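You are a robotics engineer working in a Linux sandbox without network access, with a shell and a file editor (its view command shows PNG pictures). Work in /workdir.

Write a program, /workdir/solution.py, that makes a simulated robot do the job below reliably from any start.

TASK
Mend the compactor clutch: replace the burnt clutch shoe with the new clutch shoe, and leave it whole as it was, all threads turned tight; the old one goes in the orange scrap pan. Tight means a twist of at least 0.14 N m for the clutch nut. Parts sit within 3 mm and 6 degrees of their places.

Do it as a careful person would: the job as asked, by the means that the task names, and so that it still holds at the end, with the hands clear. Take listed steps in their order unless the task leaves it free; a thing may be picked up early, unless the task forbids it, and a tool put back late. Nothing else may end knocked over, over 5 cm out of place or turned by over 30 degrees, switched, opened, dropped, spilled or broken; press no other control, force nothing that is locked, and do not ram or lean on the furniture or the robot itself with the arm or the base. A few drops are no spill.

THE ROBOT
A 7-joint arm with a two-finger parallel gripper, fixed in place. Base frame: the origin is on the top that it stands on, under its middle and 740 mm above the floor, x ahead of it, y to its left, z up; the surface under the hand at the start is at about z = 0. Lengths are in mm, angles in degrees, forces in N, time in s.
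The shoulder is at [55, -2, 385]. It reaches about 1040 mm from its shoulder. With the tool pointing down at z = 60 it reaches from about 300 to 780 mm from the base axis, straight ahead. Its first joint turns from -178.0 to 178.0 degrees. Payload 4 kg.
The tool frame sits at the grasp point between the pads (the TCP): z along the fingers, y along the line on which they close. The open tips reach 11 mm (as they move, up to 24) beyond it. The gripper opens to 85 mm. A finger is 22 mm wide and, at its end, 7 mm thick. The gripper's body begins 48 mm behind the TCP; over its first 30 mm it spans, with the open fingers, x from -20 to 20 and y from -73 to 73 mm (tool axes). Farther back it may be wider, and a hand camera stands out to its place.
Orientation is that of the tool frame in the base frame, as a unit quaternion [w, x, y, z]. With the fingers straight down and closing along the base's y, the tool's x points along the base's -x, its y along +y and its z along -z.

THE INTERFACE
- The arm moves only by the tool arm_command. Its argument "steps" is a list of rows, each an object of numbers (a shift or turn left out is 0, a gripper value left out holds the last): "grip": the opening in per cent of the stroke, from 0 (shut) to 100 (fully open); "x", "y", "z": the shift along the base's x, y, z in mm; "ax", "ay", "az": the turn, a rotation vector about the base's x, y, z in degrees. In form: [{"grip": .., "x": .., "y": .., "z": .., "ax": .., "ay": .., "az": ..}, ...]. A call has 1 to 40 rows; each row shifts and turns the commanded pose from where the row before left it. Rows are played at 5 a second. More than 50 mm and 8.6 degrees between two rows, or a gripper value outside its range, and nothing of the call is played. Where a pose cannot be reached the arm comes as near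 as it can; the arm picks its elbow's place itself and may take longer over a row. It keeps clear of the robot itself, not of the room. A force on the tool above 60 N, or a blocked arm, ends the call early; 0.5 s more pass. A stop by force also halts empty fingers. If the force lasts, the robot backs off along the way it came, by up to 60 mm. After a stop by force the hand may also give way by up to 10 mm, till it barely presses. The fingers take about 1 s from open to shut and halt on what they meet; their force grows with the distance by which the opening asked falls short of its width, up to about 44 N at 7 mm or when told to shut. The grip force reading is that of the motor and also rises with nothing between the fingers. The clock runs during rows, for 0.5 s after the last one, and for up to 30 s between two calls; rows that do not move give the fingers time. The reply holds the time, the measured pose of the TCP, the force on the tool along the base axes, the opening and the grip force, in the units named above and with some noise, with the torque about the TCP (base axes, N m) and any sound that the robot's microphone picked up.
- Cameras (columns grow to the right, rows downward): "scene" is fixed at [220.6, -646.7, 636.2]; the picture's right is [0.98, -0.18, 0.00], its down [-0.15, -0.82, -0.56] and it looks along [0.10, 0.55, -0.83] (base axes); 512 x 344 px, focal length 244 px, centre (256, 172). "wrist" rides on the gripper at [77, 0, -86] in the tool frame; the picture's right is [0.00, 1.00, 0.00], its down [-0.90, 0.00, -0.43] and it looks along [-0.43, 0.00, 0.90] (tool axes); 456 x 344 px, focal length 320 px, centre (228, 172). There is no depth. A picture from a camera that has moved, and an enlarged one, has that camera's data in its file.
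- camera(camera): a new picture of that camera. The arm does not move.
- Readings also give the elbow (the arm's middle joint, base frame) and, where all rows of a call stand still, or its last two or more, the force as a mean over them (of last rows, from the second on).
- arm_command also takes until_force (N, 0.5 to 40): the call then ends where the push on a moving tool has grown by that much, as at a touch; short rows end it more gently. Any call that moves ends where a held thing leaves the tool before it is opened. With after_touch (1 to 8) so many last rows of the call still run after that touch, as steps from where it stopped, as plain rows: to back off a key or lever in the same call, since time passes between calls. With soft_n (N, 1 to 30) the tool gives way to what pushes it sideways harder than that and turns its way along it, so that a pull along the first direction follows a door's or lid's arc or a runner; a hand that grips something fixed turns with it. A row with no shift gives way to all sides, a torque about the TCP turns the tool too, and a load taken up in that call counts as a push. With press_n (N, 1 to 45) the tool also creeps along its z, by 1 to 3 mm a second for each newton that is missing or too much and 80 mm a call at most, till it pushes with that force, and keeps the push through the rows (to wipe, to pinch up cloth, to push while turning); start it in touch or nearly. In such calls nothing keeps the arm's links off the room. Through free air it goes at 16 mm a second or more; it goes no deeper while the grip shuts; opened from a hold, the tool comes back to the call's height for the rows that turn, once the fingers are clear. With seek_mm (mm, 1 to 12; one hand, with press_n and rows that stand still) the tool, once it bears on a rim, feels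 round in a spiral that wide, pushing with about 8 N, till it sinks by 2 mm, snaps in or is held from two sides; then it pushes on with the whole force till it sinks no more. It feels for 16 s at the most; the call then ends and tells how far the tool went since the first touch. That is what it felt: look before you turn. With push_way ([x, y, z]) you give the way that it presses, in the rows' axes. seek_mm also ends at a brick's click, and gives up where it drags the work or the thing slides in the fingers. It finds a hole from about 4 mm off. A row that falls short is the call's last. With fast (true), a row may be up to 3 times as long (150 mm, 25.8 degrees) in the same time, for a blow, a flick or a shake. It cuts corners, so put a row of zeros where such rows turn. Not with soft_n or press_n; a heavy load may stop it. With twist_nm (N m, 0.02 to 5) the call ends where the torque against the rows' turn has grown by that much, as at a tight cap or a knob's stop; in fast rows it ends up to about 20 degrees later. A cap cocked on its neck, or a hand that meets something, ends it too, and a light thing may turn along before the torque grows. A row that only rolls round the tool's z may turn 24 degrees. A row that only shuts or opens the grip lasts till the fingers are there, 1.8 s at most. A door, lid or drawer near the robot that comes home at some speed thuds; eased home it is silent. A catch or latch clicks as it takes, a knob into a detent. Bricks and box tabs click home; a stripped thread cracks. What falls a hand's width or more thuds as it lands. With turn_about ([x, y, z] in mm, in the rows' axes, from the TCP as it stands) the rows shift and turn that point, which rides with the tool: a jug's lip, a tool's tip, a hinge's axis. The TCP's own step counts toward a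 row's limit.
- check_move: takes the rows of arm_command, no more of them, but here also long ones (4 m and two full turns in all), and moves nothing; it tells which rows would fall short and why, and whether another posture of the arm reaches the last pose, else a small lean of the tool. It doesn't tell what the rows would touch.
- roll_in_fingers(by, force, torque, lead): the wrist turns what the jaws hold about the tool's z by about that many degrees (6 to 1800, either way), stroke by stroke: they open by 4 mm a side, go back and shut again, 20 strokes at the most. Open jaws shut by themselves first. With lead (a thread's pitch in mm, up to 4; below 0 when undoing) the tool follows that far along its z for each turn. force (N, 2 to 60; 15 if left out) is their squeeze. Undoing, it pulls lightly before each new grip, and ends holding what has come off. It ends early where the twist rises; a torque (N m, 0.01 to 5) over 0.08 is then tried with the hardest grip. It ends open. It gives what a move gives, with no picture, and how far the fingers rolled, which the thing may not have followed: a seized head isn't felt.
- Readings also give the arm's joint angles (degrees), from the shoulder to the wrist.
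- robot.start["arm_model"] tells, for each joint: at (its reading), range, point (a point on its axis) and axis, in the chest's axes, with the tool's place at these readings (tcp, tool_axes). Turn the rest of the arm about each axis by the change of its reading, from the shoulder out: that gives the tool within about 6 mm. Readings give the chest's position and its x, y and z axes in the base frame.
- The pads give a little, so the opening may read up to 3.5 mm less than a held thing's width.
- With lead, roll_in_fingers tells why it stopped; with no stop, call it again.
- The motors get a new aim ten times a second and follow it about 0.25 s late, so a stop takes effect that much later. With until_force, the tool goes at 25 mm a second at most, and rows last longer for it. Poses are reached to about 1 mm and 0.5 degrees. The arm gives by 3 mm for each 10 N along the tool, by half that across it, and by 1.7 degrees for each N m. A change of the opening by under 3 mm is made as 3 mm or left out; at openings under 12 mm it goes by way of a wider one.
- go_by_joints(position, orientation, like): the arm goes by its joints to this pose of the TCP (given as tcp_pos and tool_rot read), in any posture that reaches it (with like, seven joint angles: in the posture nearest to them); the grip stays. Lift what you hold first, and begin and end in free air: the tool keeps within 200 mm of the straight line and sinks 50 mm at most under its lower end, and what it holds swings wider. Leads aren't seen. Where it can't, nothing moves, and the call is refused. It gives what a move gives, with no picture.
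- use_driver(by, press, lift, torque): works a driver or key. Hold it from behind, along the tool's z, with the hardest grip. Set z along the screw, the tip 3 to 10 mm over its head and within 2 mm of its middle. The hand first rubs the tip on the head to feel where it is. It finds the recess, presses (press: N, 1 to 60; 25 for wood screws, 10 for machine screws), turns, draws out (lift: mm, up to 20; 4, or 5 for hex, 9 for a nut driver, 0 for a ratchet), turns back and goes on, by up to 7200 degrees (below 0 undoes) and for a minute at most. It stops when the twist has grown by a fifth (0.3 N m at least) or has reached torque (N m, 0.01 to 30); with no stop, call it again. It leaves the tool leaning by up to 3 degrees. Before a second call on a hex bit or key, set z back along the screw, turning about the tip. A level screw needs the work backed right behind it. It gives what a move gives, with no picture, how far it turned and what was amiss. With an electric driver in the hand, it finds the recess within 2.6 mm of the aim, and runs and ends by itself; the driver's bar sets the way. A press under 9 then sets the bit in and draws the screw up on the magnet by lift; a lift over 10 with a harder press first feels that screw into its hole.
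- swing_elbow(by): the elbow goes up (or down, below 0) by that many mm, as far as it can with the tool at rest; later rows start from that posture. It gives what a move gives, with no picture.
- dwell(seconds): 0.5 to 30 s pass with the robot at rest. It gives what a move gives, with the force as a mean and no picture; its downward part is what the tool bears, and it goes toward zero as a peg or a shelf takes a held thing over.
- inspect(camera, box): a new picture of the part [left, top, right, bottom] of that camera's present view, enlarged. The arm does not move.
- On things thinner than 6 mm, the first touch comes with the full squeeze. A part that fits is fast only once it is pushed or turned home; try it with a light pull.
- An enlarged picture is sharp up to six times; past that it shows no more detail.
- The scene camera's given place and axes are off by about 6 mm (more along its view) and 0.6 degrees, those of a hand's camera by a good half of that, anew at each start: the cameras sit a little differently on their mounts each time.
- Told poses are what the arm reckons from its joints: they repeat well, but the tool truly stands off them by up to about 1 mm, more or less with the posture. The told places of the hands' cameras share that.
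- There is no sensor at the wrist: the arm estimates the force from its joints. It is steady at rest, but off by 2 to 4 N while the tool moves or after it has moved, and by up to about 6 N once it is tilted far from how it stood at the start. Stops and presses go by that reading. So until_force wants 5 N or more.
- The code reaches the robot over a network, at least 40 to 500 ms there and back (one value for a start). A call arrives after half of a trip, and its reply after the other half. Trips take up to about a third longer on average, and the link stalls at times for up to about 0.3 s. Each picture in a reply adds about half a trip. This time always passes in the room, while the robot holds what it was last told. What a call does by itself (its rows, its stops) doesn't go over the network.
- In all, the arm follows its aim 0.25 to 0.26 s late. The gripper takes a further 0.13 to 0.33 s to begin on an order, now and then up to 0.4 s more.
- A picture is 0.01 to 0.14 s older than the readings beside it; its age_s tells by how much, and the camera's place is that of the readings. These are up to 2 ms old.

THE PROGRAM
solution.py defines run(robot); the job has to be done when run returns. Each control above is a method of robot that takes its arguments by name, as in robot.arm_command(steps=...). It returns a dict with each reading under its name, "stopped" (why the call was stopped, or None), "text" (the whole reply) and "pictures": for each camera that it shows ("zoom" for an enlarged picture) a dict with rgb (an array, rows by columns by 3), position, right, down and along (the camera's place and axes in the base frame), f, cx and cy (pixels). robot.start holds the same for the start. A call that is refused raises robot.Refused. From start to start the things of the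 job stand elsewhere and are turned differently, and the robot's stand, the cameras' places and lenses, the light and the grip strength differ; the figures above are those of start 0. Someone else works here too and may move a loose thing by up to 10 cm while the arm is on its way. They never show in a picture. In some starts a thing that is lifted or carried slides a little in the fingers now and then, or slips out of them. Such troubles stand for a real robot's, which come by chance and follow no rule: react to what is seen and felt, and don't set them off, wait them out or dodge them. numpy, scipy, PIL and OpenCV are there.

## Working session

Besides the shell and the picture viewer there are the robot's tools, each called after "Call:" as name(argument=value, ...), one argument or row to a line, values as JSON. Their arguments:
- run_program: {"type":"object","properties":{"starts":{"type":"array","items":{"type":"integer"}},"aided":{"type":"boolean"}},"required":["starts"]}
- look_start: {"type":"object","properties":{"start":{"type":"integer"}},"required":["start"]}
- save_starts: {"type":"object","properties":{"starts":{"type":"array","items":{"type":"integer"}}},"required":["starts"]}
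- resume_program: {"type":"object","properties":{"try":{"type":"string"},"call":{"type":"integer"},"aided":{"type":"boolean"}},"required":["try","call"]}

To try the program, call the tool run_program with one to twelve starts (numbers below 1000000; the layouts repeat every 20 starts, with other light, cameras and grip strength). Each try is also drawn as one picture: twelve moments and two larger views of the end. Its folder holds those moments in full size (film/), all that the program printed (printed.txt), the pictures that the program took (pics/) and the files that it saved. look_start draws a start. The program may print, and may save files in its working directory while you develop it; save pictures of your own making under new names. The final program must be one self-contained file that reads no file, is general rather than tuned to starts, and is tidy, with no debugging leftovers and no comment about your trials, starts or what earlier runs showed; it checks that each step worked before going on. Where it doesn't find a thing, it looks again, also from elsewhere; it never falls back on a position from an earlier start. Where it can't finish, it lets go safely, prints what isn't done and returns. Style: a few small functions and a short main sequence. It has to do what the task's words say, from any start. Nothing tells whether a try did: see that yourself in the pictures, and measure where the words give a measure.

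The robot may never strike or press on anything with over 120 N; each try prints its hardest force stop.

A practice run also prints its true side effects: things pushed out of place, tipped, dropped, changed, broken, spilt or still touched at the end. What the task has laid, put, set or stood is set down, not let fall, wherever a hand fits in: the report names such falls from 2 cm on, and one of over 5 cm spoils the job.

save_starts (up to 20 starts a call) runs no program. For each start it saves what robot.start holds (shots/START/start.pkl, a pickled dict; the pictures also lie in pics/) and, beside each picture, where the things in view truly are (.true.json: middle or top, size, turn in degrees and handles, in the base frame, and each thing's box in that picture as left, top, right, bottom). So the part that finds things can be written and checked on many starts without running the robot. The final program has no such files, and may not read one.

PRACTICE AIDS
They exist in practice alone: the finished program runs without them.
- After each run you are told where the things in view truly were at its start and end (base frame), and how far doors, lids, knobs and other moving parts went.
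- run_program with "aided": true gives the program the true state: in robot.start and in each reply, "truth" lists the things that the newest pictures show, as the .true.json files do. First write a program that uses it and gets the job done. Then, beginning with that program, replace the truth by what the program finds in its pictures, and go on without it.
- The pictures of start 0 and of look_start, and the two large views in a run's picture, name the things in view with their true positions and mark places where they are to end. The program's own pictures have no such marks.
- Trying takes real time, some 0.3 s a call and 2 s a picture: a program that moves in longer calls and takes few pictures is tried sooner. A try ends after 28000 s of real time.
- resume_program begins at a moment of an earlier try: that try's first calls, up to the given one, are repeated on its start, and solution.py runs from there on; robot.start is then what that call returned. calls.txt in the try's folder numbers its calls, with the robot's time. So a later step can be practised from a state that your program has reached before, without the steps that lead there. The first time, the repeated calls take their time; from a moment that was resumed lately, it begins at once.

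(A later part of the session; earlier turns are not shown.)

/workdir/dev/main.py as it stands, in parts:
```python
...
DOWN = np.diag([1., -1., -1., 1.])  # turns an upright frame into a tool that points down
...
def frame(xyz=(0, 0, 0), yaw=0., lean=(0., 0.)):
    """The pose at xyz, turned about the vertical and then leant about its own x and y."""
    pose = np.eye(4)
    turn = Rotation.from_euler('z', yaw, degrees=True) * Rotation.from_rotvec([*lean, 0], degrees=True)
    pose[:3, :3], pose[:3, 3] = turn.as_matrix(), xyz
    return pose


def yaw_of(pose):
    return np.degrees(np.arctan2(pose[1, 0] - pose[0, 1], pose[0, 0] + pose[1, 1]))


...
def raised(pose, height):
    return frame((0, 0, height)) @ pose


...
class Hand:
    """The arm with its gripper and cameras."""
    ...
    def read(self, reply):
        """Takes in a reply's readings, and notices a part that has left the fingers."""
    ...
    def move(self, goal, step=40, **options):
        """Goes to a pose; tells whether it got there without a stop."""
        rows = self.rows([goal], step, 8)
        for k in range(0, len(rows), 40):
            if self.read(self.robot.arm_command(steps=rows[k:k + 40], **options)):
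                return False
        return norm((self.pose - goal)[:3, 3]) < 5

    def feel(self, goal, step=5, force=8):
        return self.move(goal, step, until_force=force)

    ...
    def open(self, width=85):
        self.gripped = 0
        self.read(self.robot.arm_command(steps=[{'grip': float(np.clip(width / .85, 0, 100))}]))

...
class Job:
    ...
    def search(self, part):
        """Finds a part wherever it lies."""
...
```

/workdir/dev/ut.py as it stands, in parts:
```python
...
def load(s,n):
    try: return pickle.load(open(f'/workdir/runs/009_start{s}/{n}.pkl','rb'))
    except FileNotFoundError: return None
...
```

```bash
cd /workdir; sed -n '/^pick new shoe/,/^pick keeper/p' runs/012_start0/log.txt | cut -c1-200 | head -120
```

```text
pick new shoe
easiest new shoe
  grip [ 1.  0. 18.] y0 t0.0 76 85 True 0.0
    #150 arm_ t=485 [381.9, -422.0, 153.9] roll=-18 lean=[-0.3  0.4] F=[0.2, 0.0, -0.3] w=85.2 ff=0 q=[-45  46  13  87 -13  48  -8]  
    #151 arm_ t=486 [381.6, -421.8, 154.4] roll=-18 lean=[-0.2  0.3] F=[0.1, 0.0, 0.1] w=85.2 ff=0 q=[-45  46  13  88 -13  48  -8]  
  #152 see new shoe [ 385.  -418.5   -0.3] y-71 t0.0 d=[3.7 2.6 0.7] score 0.97 fresh 1.12 TRUE [386.0, -422.0, 9.0] foot 0.0 y-71.0 t0
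    #153 arm_* t=491 [385.5, -421.0, 68.0] roll=-18 lean=[0.3 0.1] F=[0.1, 2.3, 0.6] w=85.2 ff=0 q=[-46  55  11  89 -15  38  -6]  
  #154 see new shoe [ 385.5 -418.     0.2] y-71 t0.0 d=[0.5 0.4 0.5] score 0.95 fresh 1.13 TRUE [386.0, -422.0, 9.0] foot 0.0 y-71.0 t0
    #155 arm_* t=495 [384.5, -418.8, 17.6] roll=-19 lean=[ 0.1 -0.3] F=[-0.5, 0.2, -0.1] w=85.2 ff=0 q=[-46  60  10  89 -16  32  -6]  
  #156 see new shoe [ 385.4 -417.6    0.3] y-71 t0.0 d=[-0.1  0.5  0.1] score 0.96 fresh 1.14 TRUE [386.0, -422.0, 9.0] foot 0.0 y-71.0 t0
    #157 arm_* t=497 [385.5, -418.2, 18.9] roll=-19 lean=[-0.1  0.3] F=[-0.2, 0.2, -0.1] w=85.2 ff=0 q=[-46  60  10  88 -16  34  -6]  
    #158 arm_ t=499 [385.6, -418.4, 19.2] roll=-19 lean=[-0.1  0.3] F=[-0.6, -0.2, 0.7] w=76.3 ff=43 q=[-46  60  10  88 -16  34  -6]  
    #159 arm_ t=503 [386.4, -418.6, 155.3] roll=-19 lean=[-0.3  0.4] F=[0.6, 0.5, -2.9] w=76.3 ff=43 q=[-44  46  14  87 -13  49  -8]  
fit new shoe
    #160 arm_ t=505 [229.4, -526.6, 154.1] roll=-3 lean=[ 0.1 -0.1] F=[0.5, 0.6, -2.4] w=76.3 ff=42 q=[-65  48  14  83 -13  50   8]  
    #161 arm_* t=509 [229.0, -526.1, 88.6] roll=-3 lean=[ 0.1 -0.1] F=[-0.1, -0.6, -1.0] w=76.3 ff=43 q=[-66  54  12  84 -15  43   9]  
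check_hold new shoe
  #162 see new shoe [ 229.  -525.4   70. ] y-75 t0.1 d=[ 0.3 -0.3 -0.6] score 0.95 fresh 1.44 TRUE [230.0, -530.0, 79.0] foot 70.0 y-75.0 t1
  hold [ 0.3  0.2 -0.6] y0 t0.0 True
    #163 arm_* t=511 [230.0, -526.6, 88.3] roll=-3 lean=[ 0.1 -0.1] F=[-0.2, -0.2, -2.4] w=76.3 ff=43 q=[-65  54  12  84 -15  43   8]  
lower new shoe
    #164 arm_* t=513 [229.9, -525.7, 67.9] roll=-3 lean=[ 0.2 -0. ] F=[-0.5, 1.1, -0.1] w=76.3 ff=42 q=[-66  56  12  84 -15  41   9]  
    #165 arm_* t=515 [229.8, -525.7, 65.5] roll=-3 lean=[ 0.2 -0. ] F=[-1.6, 1.0, -1.3] w=76.3 ff=42 q=[-66  57  12  84 -15  41   9] STOP:stopped in row 5: touch 
  lowered gap 2.9 False
fit new shoe
    #166 arm_ t=518 [229.9, -527.1, 154.9] roll=-3 lean=[-0.5  0.1] F=[-1.5, 0.1, -4.9] w=76.3 ff=43 q=[-64  48  14  82 -13  51   7]  
    #167 arm_* t=522 [228.8, -527.3, 88.9] roll=-3 lean=[ 0.1 -0.1] F=[-0.2, 0.5, -2.1] w=76.3 ff=43 q=[-66  54  12  84 -15  43   9]  
check_hold new shoe
  #168 see new shoe [ 228.9 -526.4   70.1] y-75 t0.1 d=[ 0.1  0.2 -0.2] score 0.96 fresh 1.40 TRUE [229.0, -531.0, 79.0] foot 70.0 y-75.0 t0
  hold [ 0.1  0.4 -0.8] y0 t0.0 True
    #169 arm_* t=524 [229.8, -526.0, 88.4] roll=-3 lean=[ 0.1 -0.1] F=[-0.6, 0.4, -2.6] w=76.3 ff=43 q=[-65  54  12  84 -15  43   8]  
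lower new shoe
    #170 arm_* t=526 [230.0, -526.5, 76.3] roll=-3 lean=[-0.   0.3] F=[-0.2, 3.1, -1.9] w=76.3 ff=43 q=[-66  56  12  84 -15  42   8] STOP:stopped in row 7: touch 
  lowered gap 13.5 False
park new shoe
easiest new shoe
    #172 arm_ t=529 [229.7, -526.6, 154.4] roll=-3 lean=[-0.1  0.1] F=[-0.3, 0.3, -3.0] w=76.3 ff=43 q=[-64  48  14  82 -13  51   7]  
    #173 arm_ t=531 [267.6, -647.8, 154.6] roll=-3 lean=[0.  0.2] F=[-0.8, 1.4, -2.0] w=76.3 ff=43 q=[-68  65  14  43 -14  73   3]  
    #174 arm_* t=536 [267.5, -647.7, 58.2] roll=-3 lean=[0.  0.2] F=[-0.2, 0.6, -0.5] w=76.3 ff=43 q=[-68  73  14  45 -15  64   4]  
check_hold new shoe
  #175 see new shoe [ 267.7 -646.6   38.5] y-75 t5.6 d=[ 0.1  0.1 -0.9] score 0.86 fresh 1.02 TRUE [268.0, -651.0, 47.0] foot 36.0 y-75.0 t7
  hold [ 0.1  0.5 -1.7] y-0 t5.4 True
    #176 arm_* t=538 [267.2, -646.2, 60.8] roll=-3 lean=[-0.3 -5.7] F=[0.8, 0.0, -1.9] w=76.3 ff=43 q=[-65  68  17  58 -20  51   8]  
lower new shoe
    #177 arm_* t=541 [267.9, -645.7, 23.4] roll=-3 lean=[-0.6 -5.4] F=[-0.4, 0.1, -2.2] w=76.3 ff=43 q=[-65  72  17  56 -20  49   8]  
    #178 arm_* t=544 [267.0, -646.6, 20.8] roll=-3 lean=[-0.6 -5.4] F=[-0.4, 0.1, -1.4] w=76.3 ff=44 q=[-65  72  17  56 -20  49   8] STOP:stopped in row 7: touch 
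  lowered gap 1.1 True
    #179 arm_ t=545 [267.0, -646.3, 20.9] roll=-3 lean=[-0.6 -5.4] F=[0.1, 0.8, -0.5] w=85.2 ff=0 q=[-65  72  17  56 -20  49   8]  
    #180 arm_ t=549 [267.2, -645.7, 155.2] roll=-3 lean=[-0.6 -5.4] F=[-1.0, 0.5, -0.4] w=85.2 ff=0 q=[-65  60  18  56 -17  61   6]  
  #181 see new shoe [ 267.5 -647.4    0.2] y-75 t0.0 d=[-0.   0.  -0.9] score 0.96 fresh 1.20 TRUE [268.0, -651.0, 9.0] foot 0.0 y-75.0 t0
pick new shoe
easiest new shoe
  grip [ 1.  0. 18.] y0 t0.0 76 85 True 0.0
    #183 arm_ t=551 [267.8, -648.1, 154.9] roll=-2 lean=[ 0.3 -0. ] F=[0.2, 0.1, -1.3] w=85.2 ff=0 q=[-68  65  15  44 -14  72   4]  
    #184 arm_ t=552 [267.7, -648.2, 154.9] roll=-2 lean=[ 0.3 -0.2] F=[0.2, 0.1, -1.4] w=85.2 ff=0 q=[-68  65  15  44 -14  72   4]  
  #185 see new shoe [ 267.1 -647.5    0.2] y-75 t0.0 d=[-0.4 -0.   0. ] score 0.96 fresh 1.22 TRUE [268.0, -651.0, 9.0] foot 0.0 y-75.0 t0
    #186 arm_* t=558 [267.0, -648.5, 68.3] roll=-3 lean=[0.1 0.1] F=[-0.3, -0.8, 1.6] w=85.2 ff=0 q=[-68  72  14  45 -15  65   4]  
  #187 see new shoe [ 267.2 -647.1    0.4] y-75 t0.0 d=[0.1 0.4 0.1] score 0.96 fresh 1.28 TRUE [268.0, -651.0, 9.0] foot 0.0 y-75.0 t0
    #188 arm_* t=562 [267.9, -648.9, 18.3] roll=-3 lean=[-0.4  0.4] F=[0.3, -0.4, 1.9] w=85.2 ff=0 q=[-68  77  14  43 -15  62   4]  
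  #189 see new shoe [ 266.9 -646.9    0.3] y-75 t0.0 d=[-0.3  0.2 -0. ] score 0.98 fresh 1.52 TRUE [268.0, -651.0, 9.0] foot 0.0 y-75.0 t0
    #190 arm_* t=564 [267.1, -647.4, 18.5] roll=-3 lean=[0.1 0.1] F=[0.5, -0.1, 1.3] w=85.2 ff=0 q=[-68  76  14  44 -15  61   4]  
    #191 arm_ t=566 [267.0, -647.7, 18.7] roll=-3 lean=[0.1 0.1] F=[0.4, -0.6, 1.3] w=76.3 ff=43 q=[-68  76  14  44 -15  61   4]  
    #192 arm_ t=570 [266.6, -647.2, 154.4] roll=-2 lean=[ 0.4 -0.3] F=[1.3, 0.4, -3.0] w=76.3 ff=42 q=[-68  65  14  45 -14  72   4]  
fit new shoe
    #193 arm_ t=572 [230.5, -528.0, 155.3] roll=-3 lean=[-0.1 -0.1] F=[0.6, 0.5, -2.5] w=76.3 ff=43 q=[-64  48  14  82 -13  51   7]  
    #194 arm_* t=576 [230.0, -525.2, 88.2] roll=-3 lean=[-0.  -0.2] F=[0.5, 0.2, -1.9] w=76.3 ff=43 q=[-65  54  12  84 -15  43   9]  
check_hold new shoe
  #195 see new shoe [ 230.  -524.9   69.7] y-75 t0.2 d=[ 0.3 -0.6 -0.5] score 0.94 fresh 1.41 TRUE [230.0, -529.0, 79.0] foot 69.0 y-75.0 t0
  hold [ 0.6  0.1 -0.5] y-0 t0.0 True
    #196 arm_* t=578 [230.0, -526.7, 88.5] roll=-3 lean=[-0.3  0.6] F=[0.2, 0.7, -2.4] w=76.3 ff=42 q=[-65  55  13  83 -14  44   8]  
lower new shoe
    #197 arm_* t=581 [229.7, -526.0, 67.5] roll=-3 lean=[ 0.2 -0. ] F=[2.6, 0.8, -1.5] w=76.3 ff=43 q=[-66  57  12  84 -15  41   9]  
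    #198 arm_* t=583 [229.7, -525.6, 62.9] roll=-2 lean=[ 0.2 -0. ] F=[1.7, 0.0, -2.4] w=76.3 ff=43 q=[-66  57  12  84 -15  41   9] STOP:stopped in row 9: touch 
  lowered gap 0.4 True
    #199 arm_ t=585 [228.6, -525.8, 63.1] roll=-3 lean=[ 0.2 -0. ] F=[0.6, 0.8, -0.6] w=85.2 ff=0 q=[-66  57  12  84 -15  41   9]  
    #200 arm_ t=588 [229.1, -526.0, 154.9] roll=-3 lean=[0.1 0.1] F=[-1.3, -1.0, -3.1] w=85.2 ff=0 q=[-65  48  14  83 -13  51   7]  
  #201 see new shoe [ 229.5 -525.5   44. ] y-75 t0.0 d=[-0.2 -0.3 -0.4] score 0.99 fresh 1.32 TRUE [230.0, -530.0, 53.0] foot 44.0 y-75.0 t0
pick keeper plate
```

```bash
cd /workdir; for s in 0 4 10 18 6 9; do echo == $s; grep -B1 -A0 ' roll t=' runs/012_start$s/log.txt | grep -v 'jaws are shut' | grep -v '^--' | sed -e 's/lean=[^F]*F=/F=/' -e "s/'fingers rolled: //" -e 's/the twist at the wrist rose to the//' | cut -c5-210; done
```

```text
== 0
#42 arm_* t=75 [220.2, -488.6, 129.3] roll=-3 F=[-0.1, 1.0, 1.0] w=31.3 ff=0 q=[-66  47   9  92  -9  42   5]  
#43 roll t=151 [220.5, -488.0, 138.9] roll=-163 F=[1.2, -0.4, -0.6] w=28.8 ff=0 q=[-94  52 -38  91  40  50 165]  [-920.0', 'strokes: 6']
#44 roll t=218 [223.2, -489.0, 145.8] roll=27 F=[0.4, -0.4, -0.5] w=0.0 ff=35 q=[-69  45   3  91  -2  44  28] STOP:the grip shut on nothing [-550.0', 'strokes: 4']
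#59 arm_* t=244 [220.5, -488.6, 137.8] roll=23 F=[0.3, 0.0, 0.3] w=30.7 ff=0 q=[-70  46   3  92  -4  43  27]  
#60 roll t=302 [220.6, -487.9, 148.8] roll=-157 F=[0.7, 0.0, -3.1] w=18.9 ff=44 q=[-97  54 -45  90  45  55 168] STOP:it has come off its thread and is still held [-720.0', 'strokes: 5']
wered gap -0.3 True
#285 roll t=801 [219.2, -487.3, 139.2] roll=158 F=[-0.5, 0.0, -2.6] w=29.1 ff=0 q=[ -39   58   59   93  -55   62 -159]  [920.0', 'strokes: 6']
#286 roll t=874 [219.4, -486.2, 133.5] roll=158 F=[1.1, 0.9, 0.0] w=29.1 ff=0 q=[ -40   59   58   93  -56   62 -159]  [900.0', 'strokes: 6']
#287 roll t=927 [219.3, -486.9, 129.7] roll=-119 F=[-1.5, 0.5, -0.7] w=29.1 ff=0 q=[-49  52  40  93 -41  52 -86] STOP: torque asked for [502.0', 'strokes: 5']
== 4
#40 arm_* t=64 [290.1, 416.1, 129.2] roll=14 F=[-0.2, -0.6, -0.7] w=31.5 ff=0 q=[ 55  44  -9 100  11  38   4]  
#41 roll t=139 [289.7, 417.3, 133.5] roll=-157 F=[-0.2, -0.3, 0.8] w=29.3 ff=0 q=[ 29  58 -57  99  58  57 156]  [-910.0', 'strokes: 6']
#42 roll t=208 [290.3, 417.0, 137.1] roll=-157 F=[0.3, 0.9, -0.4] w=29.3 ff=0 q=[ 28  59 -58  98  58  58 157]  [-720.0', 'strokes: 5']
#43 roll t=258 [290.3, 417.7, 145.5] roll=-157 F=[-0.2, 0.2, -0.8] w=18.8 ff=28 q=[ 28  58 -59  98  57  59 157] STOP:it has come off its thread and is still held [-540.0', 'strokes: 4']
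wered gap -1.6 True
#230 roll t=657 [291.0, 417.5, 137.2] roll=150 F=[-1.4, 0.6, 0.0] w=29.3 ff=0 q=[  89   49   45  101  -44   49 -172]  [930.0', 'strokes: 6']
#231 roll t=729 [290.4, 417.3, 133.5] roll=150 F=[-0.2, -0.1, 0.3] w=29.3 ff=0 q=[  89   50   45  101  -44   49 -172]  [900.0', 'strokes: 6']
#232 roll t=769 [290.2, 417.5, 132.7] roll=-130 F=[-0.2, 0.2, 0.0] w=29.3 ff=0 q=[  77   45   24  100  -25   40 -108] STOP: torque asked for [322.0', 'strokes: 4']
== 10
#40 arm_* t=68 [498.1, 190.5, 129.3] roll=6 F=[0.7, 0.6, -0.6] w=30.8 ff=0 q=[ 18  44  -8 100   9  37  -2]  
#41 roll t=144 [500.0, 189.9, 134.0] roll=-153 F=[1.8, 0.7, -1.5] w=29.3 ff=0 q=[ -9  58 -55  98  56  56 162]  [-920.0', 'strokes: 6']
#42 roll t=213 [500.4, 190.2, 136.9] roll=-153 F=[0.4, 0.3, 0.2] w=29.3 ff=0 q=[ -8  58 -55  97  55  57 163]  [-720.0', 'strokes: 5']
#43 roll t=263 [500.3, 190.1, 144.2] roll=-154 F=[-0.5, 1.1, -1.4] w=18.7 ff=43 q=[ -8  56 -55  97  54  57 162] STOP:it has come off its thread and is still held [-540.0', 'strokes: 4']
wered gap -1.3 True
#231 roll t=679 [499.8, 189.7, 138.1] roll=150 F=[0.4, 1.8, -1.7] w=29.3 ff=0 q=[  52   51   49  100  -49   53 -169]  [930.0', 'strokes: 6']
#232 roll t=751 [500.3, 189.5, 134.9] roll=149 F=[1.7, -0.9, -0.4] w=29.3 ff=0 q=[  52   51   48  101  -50   51 -168]  [900.0', 'strokes: 6']
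#233 roll t=790 [499.7, 189.8, 133.7] roll=-129 F=[0.5, 0.7, -0.9] w=29.3 ff=0 q=[  41   45   29  101  -32   42 -101] STOP: torque asked for [322.0', 'strokes: 4']
== 18
#40 arm_* t=58 [182.6, -381.6, 129.6] roll=-2 F=[-0.5, 0.8, 1.8] w=31.5 ff=0 q=[-85  39 -18 115  24  30 -25]  
#41 roll t=134 [184.2, -381.5, 134.1] roll=-143 F=[-0.9, -0.2, 0.5] w=29.3 ff=0 q=[-106   50  -52  114   56   45  166]  [-940.0', 'strokes: 6']
#42 roll t=202 [183.4, -381.0, 137.5] roll=-143 F=[0.7, 0.7, -0.7] w=29.3 ff=0 q=[-104   48  -49  113   53   44  169]  [-720.0', 'strokes: 5']
#43 roll t=252 [183.7, -381.3, 145.3] roll=-143 F=[0.6, -1.1, -0.4] w=18.8 ff=33 q=[-106   49  -52  113   54   47  168] STOP:it has come off its thread and is still held [-540.0', 'strokes: 4']
wered gap -0.4 True
#262 roll t=666 [184.1, -381.2, 139.4] roll=139 F=[1.4, -0.4, -0.8] w=29.3 ff=0 q=[ -31   53   65  116  -62   56 -163]  [940.0', 'strokes: 6']
#263 roll t=738 [183.6, -381.8, 136.1] roll=139 F=[1.1, -0.8, -1.5] w=29.3 ff=0 q=[ -32   53   64  117  -63   54 -162]  [900.0', 'strokes: 6']
#264 roll t=777 [183.7, -381.5, 134.4] roll=-137 F=[-0.1, -0.3, -0.8] w=29.3 ff=0 q=[-41  45  48 117 -52  42 -87] STOP: torque asked for [322.0', 'strokes: 4']
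== 6
#40 arm_* t=60 [289.4, -488.7, 131.0] roll=-10 F=[0.6, -1.5, 3.4] w=30.8 ff=0 q=[-51  50  24  87 -25  48   9]  
#41 roll t=136 [289.7, -487.7, 135.8] roll=-161 F=[1.9, -1.6, 0.4] w=29.0 ff=0 q=[-86  55 -38  86  38  52 171]  [-930.0', 'strokes: 6']
#42 roll t=205 [290.0, -488.5, 139.5] roll=-161 F=[-0.8, 0.2, 0.3] w=29.0 ff=0 q=[-87  56 -41  85  40  55 170]  [-720.0', 'strokes: 5']
#43 roll t=257 [289.6, -488.4, 147.2] roll=-161 F=[-0.6, -1.8, 1.5] w=18.9 ff=40 q=[-88  56 -44  84  43  57 168] STOP:it has come off its thread and is still held [-540.0', 'strokes: 4']
wered gap -0.1 True
#245 roll t=657 [289.9, -488.6, 139.6] roll=160 F=[0.7, -2.4, -0.5] w=29.0 ff=0 q=[ -35   59   56   88  -53   62 -161]  [920.0', 'strokes: 6']
#246 roll t=717 [290.3, -488.3, 137.4] roll=159 F=[1.8, -3.3, 3.3] w=29.0 ff=0 q=[ -35   60   57   87  -53   63 -162]  [720.0', 'strokes: 5']
#247 roll t=770 [290.4, -488.0, 135.5] roll=-129 F=[2.4, -1.5, 3.1] w=29.0 ff=0 q=[-42  54  42  86 -40  55 -98] STOP: torque asked for [502.0', 'strokes: 5']
== 9
#46 arm_* t=83 [359.7, -345.5, 129.7] roll=-26 F=[1.4, 1.8, 1.3] w=31.2 ff=0 q=[-58  43 -13 104  15  35 -40]  
#47 roll t=161 [360.8, -346.6, 135.0] roll=-146 F=[-0.8, 1.1, 1.0] w=29.3 ff=0 q=[-81  55 -52 102  54  52 168]  [-960.0', 'strokes: 6']
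#48 roll t=230 [360.2, -346.4, 138.6] roll=-146 F=[1.3, 1.1, 0.3] w=29.3 ff=0 q=[-79  53 -50 102  52  51 170]  [-720.0', 'strokes: 5']
#49 roll t=281 [361.2, -346.7, 146.0] roll=-147 F=[-0.2, 0.3, -1.1] w=18.8 ff=37 q=[-81  53 -53 102  53  53 168] STOP:it has come off its thread and is still held [-540.0', 'strokes: 4']
wered gap -0.5 True
#259 roll t=756 [361.0, -346.3, 135.7] roll=49 F=[2.9, -1.2, 0.6] w=29.3 ff=0 q=[ -52   41   -4  104 -176  -34 -134]  [1030.0', 'strokes: 6']
#260 roll t=830 [360.8, -346.2, 131.2] roll=29 F=[0.7, -0.6, 0.0] w=29.3 ff=0 q=[ -51   41   -3  105 -176  -33 -154]  [920.0', 'strokes: 6']
#261 roll t=865 [360.8, -346.4, 129.6] roll=169 F=[2.0, -0.6, 0.2] w=29.3 ff=0 q=[ -73   48  -38  104 -137  -42  -48] STOP: torque asked for [193.0', 'strokes: 4']
```

```bash
cd /workdir; awk '/^pick washer/{n++} n>=2' runs/012_start9/log.txt | sed -e 's/ F=[^w]*w=/ w=/' | cut -c1-190 | head -120 | grep -v '^easiest'
```

```text
pick washer
  grip [ 0.   0.  25.4] y0 t0.0 32 44 True 0.0
    #199 arm_ t=590 [452.6, -439.7, 154.8] roll=3 lean=[0.1 0.1] w=64.4 ff=0 q=[ -75   70  -66   71 -118  -76  147]  
    #200 arm_ t=592 [452.1, -440.6, 155.3] roll=3 lean=[ 0.  -0.1] w=44.4 ff=0 q=[ -75   70  -66   72 -118  -76  146]  
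  #201 see washer [ 452.7 -440.7    0.4] y-45 t0.0 d=[ 0.2 -0.3  0.4] score 0.87  TRUE [453.0, -441.0, 4.0] foot 0.0 y142.0 t0
    #202 arm_* t=596 [452.4, -441.2, 74.9] roll=3 lean=[0. 0.] w=44.4 ff=0 q=[ -74   76  -63   73 -112  -69  144]  
  #203 see washer [ 452.3 -440.5    0.5] y-45 t0.0 d=[-0.3  0.2  0.2] score 0.87  TRUE [453.0, -441.0, 4.0] foot 0.0 y142.0 t0
    #204 arm_* t=600 [452.8, -439.5, 25.8] roll=3 lean=[0.  0.3] w=44.4 ff=0 q=[ -74   80  -60   72 -110  -66  143]  
  #205 see washer [ 458.3 -436.2   -2.1] y-45 t0.0 d=[ 5.9  4.4 -2.6] score 0.06  TRUE [506.0, -518.0, 4.0] foot 0.0 y142.0 t0
LOST in pick the washer has moved
search washer
    #206 arm_ t=605 [452.3, -439.5, 154.7] roll=3 lean=[-0.   0.1] w=44.4 ff=0 q=[ -75   70  -66   72 -118  -76  146]  
    #207 arm_ t=606 [452.3, -439.6, 155.2] roll=3 lean=[-0.   0.1] w=85.3 ff=0 q=[ -75   70  -66   71 -118  -76  146]  
  #209 see washer [ 370.  -434.9   10.4] y0 t3.5 d=[-4.   0.7 -5.6] score 0.27  TRUE [506.0, -518.0, 4.0] foot 0.0 y142.0 t0
  #210 see washer [ 449.6 -355.1   10.4] y0 t3.9 d=[-2.5  4.4 -5.6] score 0.29  TRUE [506.0, -518.0, 4.0] foot 0.0 y142.0 t0
  #211 see washer [ 330.6 -514.9   -3. ] y0 t0.0 d=[-1.4  0.6 -3. ] score 0.24  TRUE [506.0, -518.0, 4.0] foot 0.0 y142.0 t0
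    #212 arm_ t=612 [451.7, -439.9, 298.5] roll=3 lean=[-0.   0.1] w=85.3 ff=0 q=[ -74   60  -72   61 -125  -90  152]  
    #213 arm_ t=618 [362.6, -434.4, 300.5] roll=-128 lean=[0.1 0. ] w=85.3 ff=0 q=[ -80   43  -48   77 -148  -74   28]  
  #215 see washer [ 504.3 -516.6    1.4] y0 t0.0 d=[-1.8  0.9  1.4] score 0.91  TRUE [506.0, -518.0, 4.0] foot 0.0 y142.0 t0
pick washer
  grip [ 0.   0.  25.4] y-45 t0.0 32 44 True 0.0
    #217 arm_ t=624 [504.9, -516.4, 300.9] roll=4 lean=[0.2 0.2] w=85.3 ff=0 q=[ -58   68  -64   23 -122 -101  172]  
    #218 arm_ t=626 [505.0, -516.5, 155.9] roll=5 lean=[-0.5 -0.3] w=85.3 ff=0 q=[ -64   76  -63   42 -119  -84  163]  
    #219 arm_ t=628 [504.3, -516.2, 155.2] roll=5 lean=[-0.4 -0.3] w=44.0 ff=0 q=[ -65   76  -63   42 -119  -83  163]  
  #220 see washer [ 506.  -517.6    1.7] y0 t0.0 d=[ 1.7 -1.   0.3] score 0.80  TRUE [506.0, -518.0, 4.0] foot 0.0 y142.0 t0
    #221 arm_* t=633 [505.9, -518.1, 76.3] roll=4 lean=[-0.2  0.4] w=44.0 ff=0 q=[ -64   82  -61   41 -117  -78  162]  
  #222 see washer [ 505.7 -517.5    1.4] y0 t0.0 d=[-0.3  0.1 -0.3] score 0.83  TRUE [506.0, -518.0, 4.0] foot 0.0 y142.0 t0
    #223 arm_* t=636 [506.1, -517.4, 26.5] roll=4 lean=[-0.1 -0. ] w=44.0 ff=0 q=[ -64   86  -60   42 -116  -74  162]  
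  #224 see washer [ 505.4 -516.9    0.3] y0 t0.0 d=[-0.3  0.6 -1.1] score 0.79  TRUE [506.0, -518.0, 4.0] foot 0.0 y142.0 t0
    #225 arm_* t=639 [505.4, -517.1, 26.3] roll=4 lean=[0.4 0. ] w=44.0 ff=0 q=[ -64   86  -60   42 -116  -74  162]  
    #226 arm_ t=641 [505.4, -516.8, 26.0] roll=4 lean=[0.4 0.2] w=31.6 ff=37 q=[ -64   86  -60   42 -116  -74  162]  
    #227 arm_ t=644 [506.0, -516.3, 156.5] roll=4 lean=[ 0.4 -0.1] w=31.6 ff=36 q=[ -64   76  -64   41 -119  -84  163]  
fit washer
    #228 arm_ t=647 [358.4, -345.3, 156.4] roll=-45 lean=[-0.1 -0.2] w=31.6 ff=37 q=[ -79   50  -48  102 -132  -51   94]  
    #229 arm_* t=648 [361.5, -345.4, 149.9] roll=-45 lean=[-0.2 -0.2] w=31.6 ff=37 q=[ -78   50  -48  102 -132  -50   93]  
check_hold washer
  #230 see washer [ 360.2 -346.1  124.3] y-49 t0.2 d=[-1.3 -0.6 -0.2] score 0.88  TRUE [361.0, -347.0, 128.0] foot 124.0 y93.0 t0
  hold [-0.3 -1.4 -0.2] y0 t0.0 True
    #231 arm_* t=650 [361.3, -345.5, 151.1] roll=-45 lean=[0.1 0.2] w=31.6 ff=37 q=[ -79   50  -48  102 -132  -51   94]  
lower washer
    #232 arm_* t=653 [361.6, -344.5, 126.2] roll=-45 lean=[0.1 0.2] w=31.6 ff=37 q=[ -77   53  -46  103 -130  -48   92]  
    #233 arm_* t=656 [361.1, -344.8, 121.9] roll=-45 lean=[-0.2 -0. ] w=31.6 ff=37 q=[ -77   53  -46  103 -129  -47   91] STOP:stopped in row 9: touch 
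  lowered gap 0.3 True
    #234 arm_ t=657 [361.1, -344.9, 121.9] roll=-45 lean=[-0.2 -0. ] w=43.5 ff=0 q=[ -77   53  -46  103 -129  -47   91]  
    #235 arm_ t=659 [361.1, -344.1, 154.9] roll=-45 lean=[ 0.  -0.2] w=43.5 ff=0 q=[ -79   50  -49  102 -132  -51   94]  
  #236 see washer [ 360.3 -345.4   95.6] y-49 t0.0 d=[ 0.5  0.  -0.7] score 0.59  TRUE [361.0, -346.0, 100.0] foot 96.0 y93.0 t0
pick nut
    #237 check would fall short: row 6, 7, 8 (row 6: joint 7 at its end (1 is at the shoulder); short by 7.0 mm and 7.0 degrees; another posture of the arm reaches t
    #238 check would fall short: row 6, 7, 8 (row 6: joint 7 at its end (1 is at the shoulder); short by 7.0 mm and 7.0 degrees; another posture of the arm reaches t
    #239 check would fall short: row 6, 7, 8 (row 6: joint 7 at its end (1 is at the shoulder); short by 7.0 mm and 7.0 degrees; another posture of the arm reaches t
    #240 check would fall short: row 6, 7, 8 (row 6: joint 7 at its end (1 is at the shoulder); short by 7.0 mm and 7.0 degrees; another posture of the arm reaches t
  grip [ 0.  0. 26.] y-120 t0.0 19 31 True 0.0
    #242 arm_ t=663 [442.1, -263.2, 155.0] roll=-55 lean=[-0.2 -0.1] w=43.5 ff=0 q=[ -64   51  -49  101 -132  -52   84]  
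    #243 arm_ t=665 [442.3, -263.0, 155.1] roll=-55 lean=[0.  0.2] w=30.8 ff=0 q=[ -64   51  -49  101 -132  -52   84]  
  #244 see nut [ 442.9 -263.2    0.1] y30 t0.0 d=[ 0.3 -0.   0.9] score 0.90  TRUE [443.0, -264.0, 5.0] foot 0.0 y61.0 t0
    #245 arm_* t=670 [442.1, -263.6, 76.6] roll=-55 lean=[-0.1  0.1] w=30.8 ff=0 q=[ -60   58  -42  102 -124  -43   78]  
  #246 see nut [ 443.  -263.5    0.9] y30 t0.0 d=[ 0.1 -0.3  0.8] score 0.88  TRUE [443.0, -264.0, 5.0] foot 0.0 y61.0 t0
    #247 arm_* t=674 [443.6, -263.5, 26.7] roll=-55 lean=[ 0.2 -0.1] w=30.8 ff=0 q=[ -58   63  -37  102 -119  -38   74]  
  #248 see nut [ 443.1 -263.     0.4] y30 t0.0 d=[ 0.   0.5 -0.6] score 0.96  TRUE [443.0, -264.0, 5.0] foot 0.0 y61.0 t0
    #249 arm_* t=676 [443.6, -262.8, 26.2] roll=-55 lean=[-0.2 -0.2] w=30.8 ff=0 q=[ -58   63  -37  102 -119  -38   74]  
    #250 arm_ t=678 [443.2, -263.3, 26.7] roll=-55 lean=[-0.2 -0.3] w=18.8 ff=37 q=[ -58   63  -37  102 -119  -38   74]  
    #251 arm_ t=681 [442.8, -263.3, 155.3] roll=-55 lean=[-0.2 -0.3] w=18.8 ff=37 q=[ -64   51  -49  101 -132  -52   84]  
screw_on nut
    #253 arm_ t=684 [359.3, -345.1, 155.1] roll=0 lean=[0.1 0.3] w=18.8 ff=37 q=[ -83   56  -59  102 -124  -58  133]  
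    #254 arm_* t=685 [361.5, -345.4, 151.5] roll=-0 lean=[ 0.1 -0.2] w=18.8 ff=37 q=[ -83   56  -58  102 -123  -57  132]  
check_hold nut
  #255 see nut [ 360.1 -344.7  124.7] y72 t0.2 d=[-1.5  0.7 -0.8] score 0.87  TRUE [361.0, -346.0, 130.0] foot 125.0 y101.0 t0
  hold [ 0.2  1.6 -0.8] y1 t0.0 True
    #256 arm_* t=687 [361.4, -347.0, 152.1] roll=-1 lean=[0.  0.3] w=18.8 ff=37 q=[ -83   56  -58  101 -124  -58  132]  
lower nut
    #257 arm_* t=688 [361.7, -345.0, 146.1] roll=-1 lean=[-0.4 -0.3] w=18.8 ff=37 q=[ -82   56  -58  102 -122  -56  130]  
    #258 arm_* t=691 [360.6, -346.2, 141.3] roll=-1 lean=[-0.1 -0. ] w=18.8 ff=37 q=[ -83   56  -57  102 -122  -56  131] STOP:stopped in row 10: touch 
  lowered gap -0.5 True
    #259 roll t=756 [361.0, -346.3, 135.7] roll=49 lean=[-0.1 -0.7] w=29.3 ff=0 q=[ -52   41   -4  104 -176  -34 -134]  ['fingers rolled: 1030.0', 'strokes: 6']
    #260 roll t=830 [360.8, -346.2, 131.2] roll=29 lean=[-0.5 -0.9] w=29.3 ff=0 q=[ -51   41   -3  105 -176  -33 -154]  ['fingers rolled: 920.0', 'strokes: 6']
    #261 roll t=865 [360.8, -346.4, 129.6] roll=169 lean=[-0.2  0.8] w=29.3 ff=0 q=[ -73   48  -38  104 -137  -42  -48] STOP:the twist at the wrist rose to the torque asked for ['fingers rol
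    #262 arm_ t=867 [360.8, -346.4, 129.6] roll=169 lean=[-0.2  0.8] w=32.1 ff=0 q=[ -73   48  -38  104 -137  -42  -48]  
    #263 arm_ t=875 [360.4, -346.6, 148.0] roll=59 lean=[-0.2  0.7] w=32.1 ff=0 q=[ -87   93 -104  102  -90 -106  175]  ['out of reach, approached as far as the arm can: row 33 (row 33: join
    #264 arm_ t=876 [360.4, -346.8, 148.3] roll=59 lean=[-0.3  0.8] w=32.1 ff=0 q=[ -87   93 -104  102  -90 -106  175]  ['out of reach, approached as far as the arm can: row 1 (row 1: joint 
    #265 arm_ t=877 [360.4, -346.7, 148.2] roll=59 lean=[-0.3  0.8] w=32.1 ff=0 q=[ -87   93 -104  102  -90 -106  175]  ['out of reach, approached as far as the arm can: row 1 (row 1: joint 
    #266 arm_ t=878 [360.4, -346.7, 148.2] roll=59 lean=[-0.3  0.8] w=32.1 ff=0 q=[ -87   93 -104  102  -90 -106  175]  ['out of reach, approached as far as the arm can: row 1 (row 1: joint 
  #267 see nut [ 360.3 -345.5  104.8] y-121 t0.0 d=[-2.1  2.1  1.9] score 0.77  TRUE [361.0, -346.0, 109.0] foot 104.0 y90.0 t0
withdraw 
    #268 arm_ t=882 [360.7, -345.9, 230.7] roll=59 lean=[-0.3  0.8] w=32.1 ff=0 q=[ -85   86 -112   98  -97 -112  175]  
EVENTS #205 search washer; #263 out of reach, approached as far as the a; #264 out of reach, approached as far as the a; #265 out of reach, approached as far as the a; #266 out of reach, app
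```

```bash
cd /workdir; cat > dev/post.py <<'EOF'
import re,sys
for f in sys.argv[1:]:
    prev=None; out=[]; last=''; ctx=''
    for l in open(f):
        if not l.startswith(' '): ctx=l.strip()
        m=re.search(r'q=\[([^\]]*)\]',l)
        if not m: continue
        q=list(map(int,m.group(1).split())); bad=q[5]<0 or abs(q[4])>90
        if bad!=prev and (prev is not None or bad): out+= [ctx,last,l]
        prev=bad; last=l
    print(f); 
    for l in out: print(re.sub(r' F=[^w]*w=',' w=',l.rstrip())[:170])
EOF
python dev/post.py runs/012_*/log.txt; sed -n 1,14p runs/012_start9/log.txt | cut -c1-200
```

```text
runs/012_start0/log.txt
lower keeper plate
    #119 arm_* t=426 [104.4, -300.5, 68.4] roll=7 lean=[ 0.2 -0.1] w=31.9 ff=44 q=[-81  43   1 134 -16   3  23]
    #120 arm_* t=429 [105.7, -300.3, 33.4] roll=7 lean=[-0.2  0.1] w=31.9 ff=44 q=[-82  50  -1 133 -16  -3  22]
lower keeper plate
    #122 arm_ t=433 [105.1, -300.1, 29.4] roll=6 lean=[0.1 0.2] w=44.3 ff=0 q=[-83  50  -1 133 -15  -4  22]
    #123 arm_ t=437 [104.8, -300.2, 155.9] roll=6 lean=[-0.1  0.2] w=44.3 ff=0 q=[-74  27  10 132 -12  22  19]
easiest keeper plate
    #206 arm_* t=598 [104.6, -300.3, 79.4] roll=6 lean=[-0.2  0.1] w=44.0 ff=0 q=[-79  41   3 134 -18   5  24]
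    #208 arm_* t=602 [105.3, -300.8, 29.0] roll=6 lean=[ 0.2 -0.1] w=44.0 ff=0 q=[-83  51  -2 133 -17  -4  24]
easiest keeper plate
    #211 arm_ t=606 [106.7, -300.7, 28.8] roll=6 lean=[-0.2  0.1] w=31.9 ff=44 q=[-82  51  -1 133 -18  -4  24]
    #212 arm_ t=610 [106.3, -300.6, 159.4] roll=6 lean=[0. 0.] w=31.9 ff=43 q=[-73  27  12 132 -14  22  20]
runs/012_start10/log.txt
runs/012_start18/log.txt
check_hold burnt shoe
    #140 arm_* t=416 [-12.7, -250.7, 121.7] roll=-28 lean=[0. 0.] w=76.4 ff=34 q=[-101   32    8  141  -29    8    1]
    #142 arm_* t=419 [-7.2, -248.8, 56.3] roll=-30 lean=[-0.1  0. ] w=76.4 ff=34 q=[-110   46   -6  142  -30   -9    0]
lower burnt shoe
    #145 arm_ t=426 [-7.4, -247.7, 20.5] roll=-30 lean=[-0.1  0.1] w=85.1 ff=0 q=[-113   55   -9  141  -27  -17   -2]
    #146 arm_ t=429 [-6.7, -247.5, 155.3] roll=-30 lean=[0. 0.] w=85.1 ff=0 q=[-93  25  16 141 -24  17  -4]
easiest new shoe
    #151 arm_ t=433 [192.2, -234.9, 154.6] roll=-19 lean=[-3.2 -2.8] w=85.1 ff=0 q=[-44  25  15 140 -10  14 -12]
    #153 arm_* t=438 [192.3, -234.9, 71.3] roll=-18 lean=[-0.9 -0.4] w=85.1 ff=0 q=[-60  42   0 140 -12  -3  -7]
easiest new shoe
    #158 arm_ t=445 [192.8, -235.1, 22.1] roll=-18 lean=[-0.9 -0.4] w=76.4 ff=33 q=[-61  53  -2 139 -11 -12  -7]
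    #159 arm_ t=448 [192.3, -234.8, 155.3] roll=-18 lean=[-0.9 -0.4] w=76.4 ff=34 q=[-53  25   9 138  -9  17  -8]
runs/012_start4/log.txt
runs/012_start6/log.txt
runs/012_start9/log.txt
check_hold burnt shoe
    #129 arm_* t=450 [167.2, -214.2, 120.6] roll=-72 lean=[-1.2  2.7] w=76.4 ff=36 q=[-59  32   9 143 -42  10 -26]
    #131 arm_* t=454 [163.1, -217.2, 54.3] roll=-70 lean=[-0.4  0.4] w=76.4 ff=37 q=[-76  48 -14 144 -42 -16 -27]
find_clutch 
  #2 see drum [ 370.8 -370.6   45.4] y0 t0.0 d=[-3.2  3.4  0.4] score 0.58  TRUE [361.0, -346.0, 71.0] foot 45.0 y135.0 t0
    #3 arm_ t=6 [370.5, -371.0, 399.4] roll=0 lean=[ 0.  -0.1] F=[-0.3, 1.3, -0.4] w=85.3 ff=0 q=[-54  25  -6  76   2  79  -2]  
  #5 see drum [ 358.1 -344.6   41. ] y0 t0.0 d=[ 2.1 -0.6 -4. ] score 0.91  TRUE [361.0, -346.0, 71.0] foot 45.0 y135.0 t0
calibrate 
    #6 go_b t=8 [370.8, -370.7, 399.4] roll=0 lean=[ 0.  -0.1] F=[0.1, 2.1, -0.1] w=85.3 ff=0 q=[-50  24   0  76   0  79   0]  
    #7 arm_ t=10 [357.8, -344.9, 280.1] roll=0 lean=[-0.   0.1] F=[0.3, 0.0, 0.4] w=85.3 ff=0 q=[-49  27   0  96   0  57   0]  
    #9 arm_ t=15 [357.8, -344.8, 165.0] roll=-120 lean=[-0.1 -0.2] F=[1.9, 1.4, 1.2] w=85.3 ff=0 q=[-29  40  30 104 -28  44 -95]  
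    #11 arm_ t=18 [357.8, -344.7, 164.4] roll=-60 lean=[ 0.4 -0.2] F=[0.6, 0.6, 1.9] w=85.3 ff=0 q=[-41  38  13 104 -12  39 -48]  
    #13 arm_ t=22 [357.6, -344.7, 164.7] roll=60 lean=[-0.3  0.3] F=[1.6, -0.3, 0.8] w=85.3 ff=0 q=[-62  40 -20 103  20  41  42]  
    #15 arm_ t=26 [358.3, -344.7, 164.8] roll=120 lean=[-0.1 -0.2] F=[-0.2, 2.6, -0.2] w=85.3 ff=0 q=[-72  44 -36 102  34  45  90]  
    #17 arm_ t=30 [359.0, -344.6, 164.5] roll=-0 lean=[ 0.3 -0. ] F=[1.7, -0.2, 0.6] w=85.3 ff=0 q=[-52  38  -3 103   3  39  -2]  
  #19 see nut [ 360.2 -345.8  104.8] y-75 t0.0 d=[ 0.2 -0.3  0.8] score 0.87  TRUE [361.0, -346.0, 109.0] foot 104.0 y135.0 t0
  mount [-3.9, -0.48, -4.03, 0.01, 0.38, 0.28] base [ 360.1 -345.5    0. ] y135 t0.0
```

```bash
cd /workdir; sed -n '/^scrap burnt/,/^fit new/p' runs/012_start9/log.txt | sed -e 's/ F=[^w]*w=/ w=/' | cut -c1-170 | grep '#'; echo;  sed -n '/^scrap burnt/,/^fit new/p' runs/012_start18/log.txt | sed -e 's/ F=[^w]*w=/ w=/' | cut -c1-170 | grep '#' | head -20; python - <<'EOF'
import pickle
d=pickle.load(open('shots/0/start.pkl','rb'))
print(d['arm_model']); print([k for k in d]); print(d['text'][:1500])
EOF
```

```text
    #126 arm_ t=446 [165.1, -214.5, 154.9] roll=-72 lean=[-1.7  2.7] w=76.4 ff=37 q=[-49  25  23 142 -33  21 -34]  
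    #127 arm_* t=448 [165.4, -214.5, 121.2] roll=-72 lean=[-1.2  2.7] w=76.4 ff=36 q=[-60  32  10 143 -42  10 -26]  
  #128 see burnt shoe [ 164.9 -212.8  104.8] y-136 t3.0 d=[-1.6  0.2  1.5] score 0.79 fresh -1.60 TRUE [162.0, -217.0, 113.0] foot 103.0 y-136.0 t3
    #129 arm_* t=450 [167.2, -214.2, 120.6] roll=-72 lean=[-1.2  2.7] w=76.4 ff=36 q=[-59  32   9 143 -42  10 -26]  
  #130 see scrap pan [ 179.1 -199.    -0.5] y135 t0.5 d=[-5.2 -4.1 -1.5] score 0.56  TRUE [184.0, -198.0, 15.0] foot 0.0 y135.0 t0
    #131 arm_* t=454 [163.1, -217.2, 54.3] roll=-70 lean=[-0.4  0.4] w=76.4 ff=37 q=[-76  48 -14 144 -42 -16 -27]  
    #132 arm_* t=457 [161.8, -217.6, 25.3] roll=-69 lean=[-0.  -0.4] w=76.4 ff=37 q=[-78  56 -18 144 -39 -24 -30]  
    #133 arm_* t=460 [162.2, -217.8, 20.9] roll=-69 lean=[0.3 0. ] w=76.4 ff=36 q=[-79  57 -18 144 -38 -25 -30] STOP:stopped in row 8: touch 
    #134 arm_ t=461 [162.1, -217.8, 20.9] roll=-69 lean=[0.3 0. ] w=85.3 ff=0 q=[-79  57 -18 144 -38 -25 -30]  
    #135 arm_ t=466 [162.2, -216.4, 155.4] roll=-69 lean=[ 0.2 -0.1] w=85.3 ff=0 q=[ -97   31  -43  142 -122  -25   50]  
  #136 see burnt shoe [ 161.  -217.     3.3] y-134 t0.0 d=[-0.4 -0.1 -1.1] score 0.89 fresh -0.87 TRUE [159.0, -221.0, 13.0] foot 4.0 y-134.0 t0
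  #137 see scrap pan [ 184.9 -193.9   -3. ] y135 t0.5 d=[ 5.8  5.1 -2.4] score 0.95  TRUE [184.0, -198.0, 15.0] foot 0.0 y135.0 t0
    #139 arm_ t=471 [428.3, -123.1, 155.1] roll=-138 lean=[ 0.1 -0.1] w=85.3 ff=0 q=[ -45   40  -39  116 -139  -38    3]  
    #140 arm_ t=472 [427.7, -123.5, 155.4] roll=-138 lean=[0.  0.1] w=85.3 ff=0 q=[ -46   40  -39  116 -139  -38    4]  
  #141 see new shoe [ 428.7 -123.1   -0. ] y-156 t0.0 d=[-0.1 -0.6  1.3] score 0.94 fresh 0.56 TRUE [426.0, -126.0, 9.0] foot 0.0 y-156.0 t0
    #142 arm_* t=478 [427.9, -123.5, 66.7] roll=-138 lean=[0.  0.1] w=85.3 ff=0 q=[ -37   50  -26  118 -127  -25   -7]  
  #143 see new shoe [ 429.  -122.9    0.1] y-156 t0.0 d=[0.3 0.2 0.2] score 0.92 fresh 0.30 TRUE [426.0, -126.0, 9.0] foot 0.0 y-156.0 t0
    #144 arm_* t=482 [427.6, -123.4, 17.9] roll=-138 lean=[0.  0.1] w=85.3 ff=0 q=[ -32   55  -18  117 -121  -17  -13]  
  #145 see new shoe [ 429.1 -123.4    0.2] y-156 t0.0 d=[ 0.1 -0.5  0.1] score 0.89 fresh 0.12 TRUE [426.0, -126.0, 9.0] foot 0.0 y-156.0 t0
    #146 arm_* t=484 [427.8, -123.9, 18.1] roll=-137 lean=[-0.1 -0.4] w=85.3 ff=0 q=[ -32   56  -19  117 -121  -18  -12]  
    #147 arm_ t=486 [428.4, -124.0, 18.4] roll=-137 lean=[-0.1 -0.4] w=76.4 ff=36 q=[ -32   55  -19  117 -121  -18  -13]  
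    #148 arm_ t=490 [428.0, -124.1, 155.7] roll=-137 lean=[ 0.1 -0.2] w=76.4 ff=36 q=[ -45   40  -39  115 -139  -39    4]  

    #137 arm_ t=412 [-13.6, -251.0, 156.0] roll=-29 lean=[ 0.2 -0.1] w=76.4 ff=34 q=[-94  25  17 140 -24  17  -3]  
    #138 arm_* t=414 [-13.8, -250.8, 122.1] roll=-28 lean=[0. 0.] w=76.4 ff=33 q=[-101   32    8  141  -28    9    1]  
  #139 see burnt shoe [ -14.4 -249.9  105.5] y-135 t0.0 d=[-1.3  0.2  1.4] score 0.76 fresh -1.58 TRUE [-17.0, -254.0, 115.0] foot 106.0 y-135.0 t0
    #140 arm_* t=416 [-12.7, -250.7, 121.7] roll=-28 lean=[0. 0.] w=76.4 ff=34 q=[-101   32    8  141  -29    8    1]  
  #141 see scrap pan [  10.2 -229.     2. ] y135 t3.7 d=[5.7 3.5 1. ] score 0.73  TRUE [7.0, -233.0, 15.0] foot 0.0 y135.0 t0
    #142 arm_* t=419 [-7.2, -248.8, 56.3] roll=-30 lean=[-0.1  0. ] w=76.4 ff=34 q=[-110   46   -6  142  -30   -9    0]  
    #143 arm_* t=422 [-7.3, -246.9, 25.1] roll=-30 lean=[-0.1  0.1] w=76.4 ff=33 q=[-112   54   -9  141  -28  -16   -1]  
    #144 arm_* t=425 [-7.5, -248.8, 20.5] roll=-30 lean=[-0.1  0.1] w=76.4 ff=34 q=[-112   54   -9  141  -27  -17   -2] STOP:stopped in row 10: touch 
    #145 arm_ t=426 [-7.4, -247.7, 20.5] roll=-30 lean=[-0.1  0.1] w=85.1 ff=0 q=[-113   55   -9  141  -27  -17   -2]  
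    #146 arm_ t=429 [-6.7, -247.5, 155.3] roll=-30 lean=[0. 0.] w=85.1 ff=0 q=[-93  25  16 141 -24  17  -4]  
  #147 see burnt shoe [  -8.2 -246.6    2.3] y-135 t0.0 d=[-0.1  1.2 -1.6] score 0.92 fresh -0.93 TRUE [-10.0, -251.0, 13.0] foot 4.0 y-135.0 t0
  #148 see scrap pan [   6.2 -232.1    0.2] y135 t3.7 d=[-4.  -3.  -1.8] score 0.95  TRUE [7.0, -233.0, 15.0] foot 0.0 y135.0 t0
    #150 arm_ t=432 [192.6, -234.7, 154.4] roll=-19 lean=[-3.4 -2.8] w=85.1 ff=0 q=[-44  25  16 140 -10  14 -12]  
    #151 arm_ t=433 [192.2, -234.9, 154.6] roll=-19 lean=[-3.2 -2.8] w=85.1 ff=0 q=[-44  25  15 140 -10  14 -12]  
  #152 see new shoe [ 192.1 -233.9   -0.4] y-79 t0.7 d=[0.9 0.8 2.5] score 0.95 fresh 1.10 TRUE [194.0, -239.0, 9.0] foot 0.0 y-79.0 t0
    #153 arm_* t=438 [192.3, -234.9, 71.3] roll=-18 lean=[-0.9 -0.4] w=85.1 ff=0 q=[-60  42   0 140 -12  -3  -7]  
  #154 see new shoe [ 192.4 -234.     0. ] y-79 t0.7 d=[ 0.3 -0.1  0.4] score 0.94 fresh 1.10 TRUE [194.0, -239.0, 9.0] foot 0.0 y-79.0 t0
    #155 arm_* t=441 [192.3, -235.1, 20.6] roll=-18 lean=[-0.3  0. ] w=85.1 ff=0 q=[-62  53  -2 139 -11 -12  -7]  
  #156 see new shoe [ 192.3 -234.5    0.5] y-79 t0.7 d=[-0.1 -0.4  0.5] score 0.90 fresh 1.14 TRUE [194.0, -239.0, 9.0] foot 0.0 y-79.0 t0
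    #157 arm_* t=442 [192.4, -235.2, 21.9] roll=-18 lean=[-0.9 -0.4] w=85.1 ff=0 q=[-61  53  -2 139 -11 -12  -7]  
{'at': [-68.64, 19.84, 3.4, 91.44, -0.86, 68.65, -107.61], 'range': [[-175.0, 175.0], [-126.0, 126.0], [-175.0, 175.0], [2.0, 145.0], [-175.0, 175.0], [-117.0, 117.0], [-175.0, 175.0]], 'point': [[60.0, 0.0, -128.3], [55.0, -2.0, 0.0], [75.1, -70.8, 197.9], [107.1, -135.3, 395.7], [172.3, -318.4, 320.0], [202.5, -412.4, 281.6], [201.8, -412.9, 114.2]], 'axis': [[0.0, 0.0, 1.0], [0.9313, 0.3643, 0.0], [-0.1237, 0.3161, -0.9406], [0.95, 0.3117, -0.0201], [-0.2837, 0.8878, 0.3624], [0.9518, 0.3066, -0.0062], [0.0053, 0.0035, 1.0]], 'slides': [False, False, False, False, False, False, False], 'tcp': [201.1, -413.4, -27.9], 'tool_axes': [[-1.0, -0.0043, 0.0053], [-0.0043, 1.0, -0.0035], [-0.0053, -0.0035, -1.0]]}
['stopped', 'text', 'clock', 'tcp_pos', 'tool_rot', 'force', 'torque', 'grip_width', 'finger_force', 'joint angles', 'elbow', 'chest position', 'chest axes', 'pictures', 'arm_model']
clock: 0.0
tcp_pos: [201.3, -413.3, 357.1]
tool_rot: [-0.002, -0.002, 1.0, -0.002]
force: [0.0, -0.1, 0.0]
torque: [0.01, 0.0, 0.0]
grip_width: 85.2
finger_force: 0.1
joint angles: [-68.6, 19.8, 3.4, 91.4, -0.9, 68.7, -107.6]
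elbow: [107.0, -135.2, 779.8]
chest position: [-0.2, 0.1, 384.7]
chest axes: [[1.0, 0.0002, 0.0], [-0.0002, 1.0, 0.0], [0.0, 0.0, 1.0]]
```

```bash
cd /workdir; cp solution.py /tmp/sol_keep.py; cat dev/main.py > solution.py; cat >> solution.py <<'EOF'

np.set_printoptions(precision=1, suppress=True, linewidth=220)
def run(robot):
    h = Hand.__new__(Hand); h.robot=robot; h.gripped=0; h.read(robot.start)
    top = frame((229.7,-526.6,88.5), yaw_of(h.pose@DOWN))@DOWN
    def tr():
        t=[t for t in robot.camera(camera='wrist')['truth'] if t['name']=='clutch shoe' and 'centre' in t]
        t.sort(key=lambda t:norm(np.array(t['centre'])[:2]-(230,-530))); return t[0]['centre'],t[0]['tilt'],t[0]['yaw']
    for off,mode in [((0,0),'push'),((.8,0),'push'),((0,.8),'push'),((-1,0),'push'),((0,-1),'push'),((1.5,0),'seek'),((0,1.5),'seek'),((0,-1.5),'seek'),((-2.5,0),'seek'),((0,2.5),'seek')]:
        g = frame((*off,0))@top
        h.feel(g); h.feel(g)
        ok = h.feel(raised(g,-21),3) and h.feel(raised(g,-31),1,6)
        a=h.pose[:3,3]-top[:3,3]+(0,0,26); s=''
        if a[2]>1.5:
            if mode=='push':
                r=robot.arm_command(steps=[{'z':-1}]*int(a[2]+4),until_force=12); h.read(r)
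            else:
                r=robot.arm_command(steps=[{}]*3,press_n=12,seek_mm=3); h.read(r)
            s='-> %s F%s %s %s'%(h.pose[:3,3]-top[:3,3]+(0,0,26), r['force'], (r['stopped'] or '')[:130], [l[:160] for l in r['text'].split('\n') if 'touch' in l and l!=r['stopped']])
        print(off,mode,a,s,tr())
        h.move(raised(h.pose,88.5-h.pose[2,3]),3)
EOF
```

```text
(no output)
```

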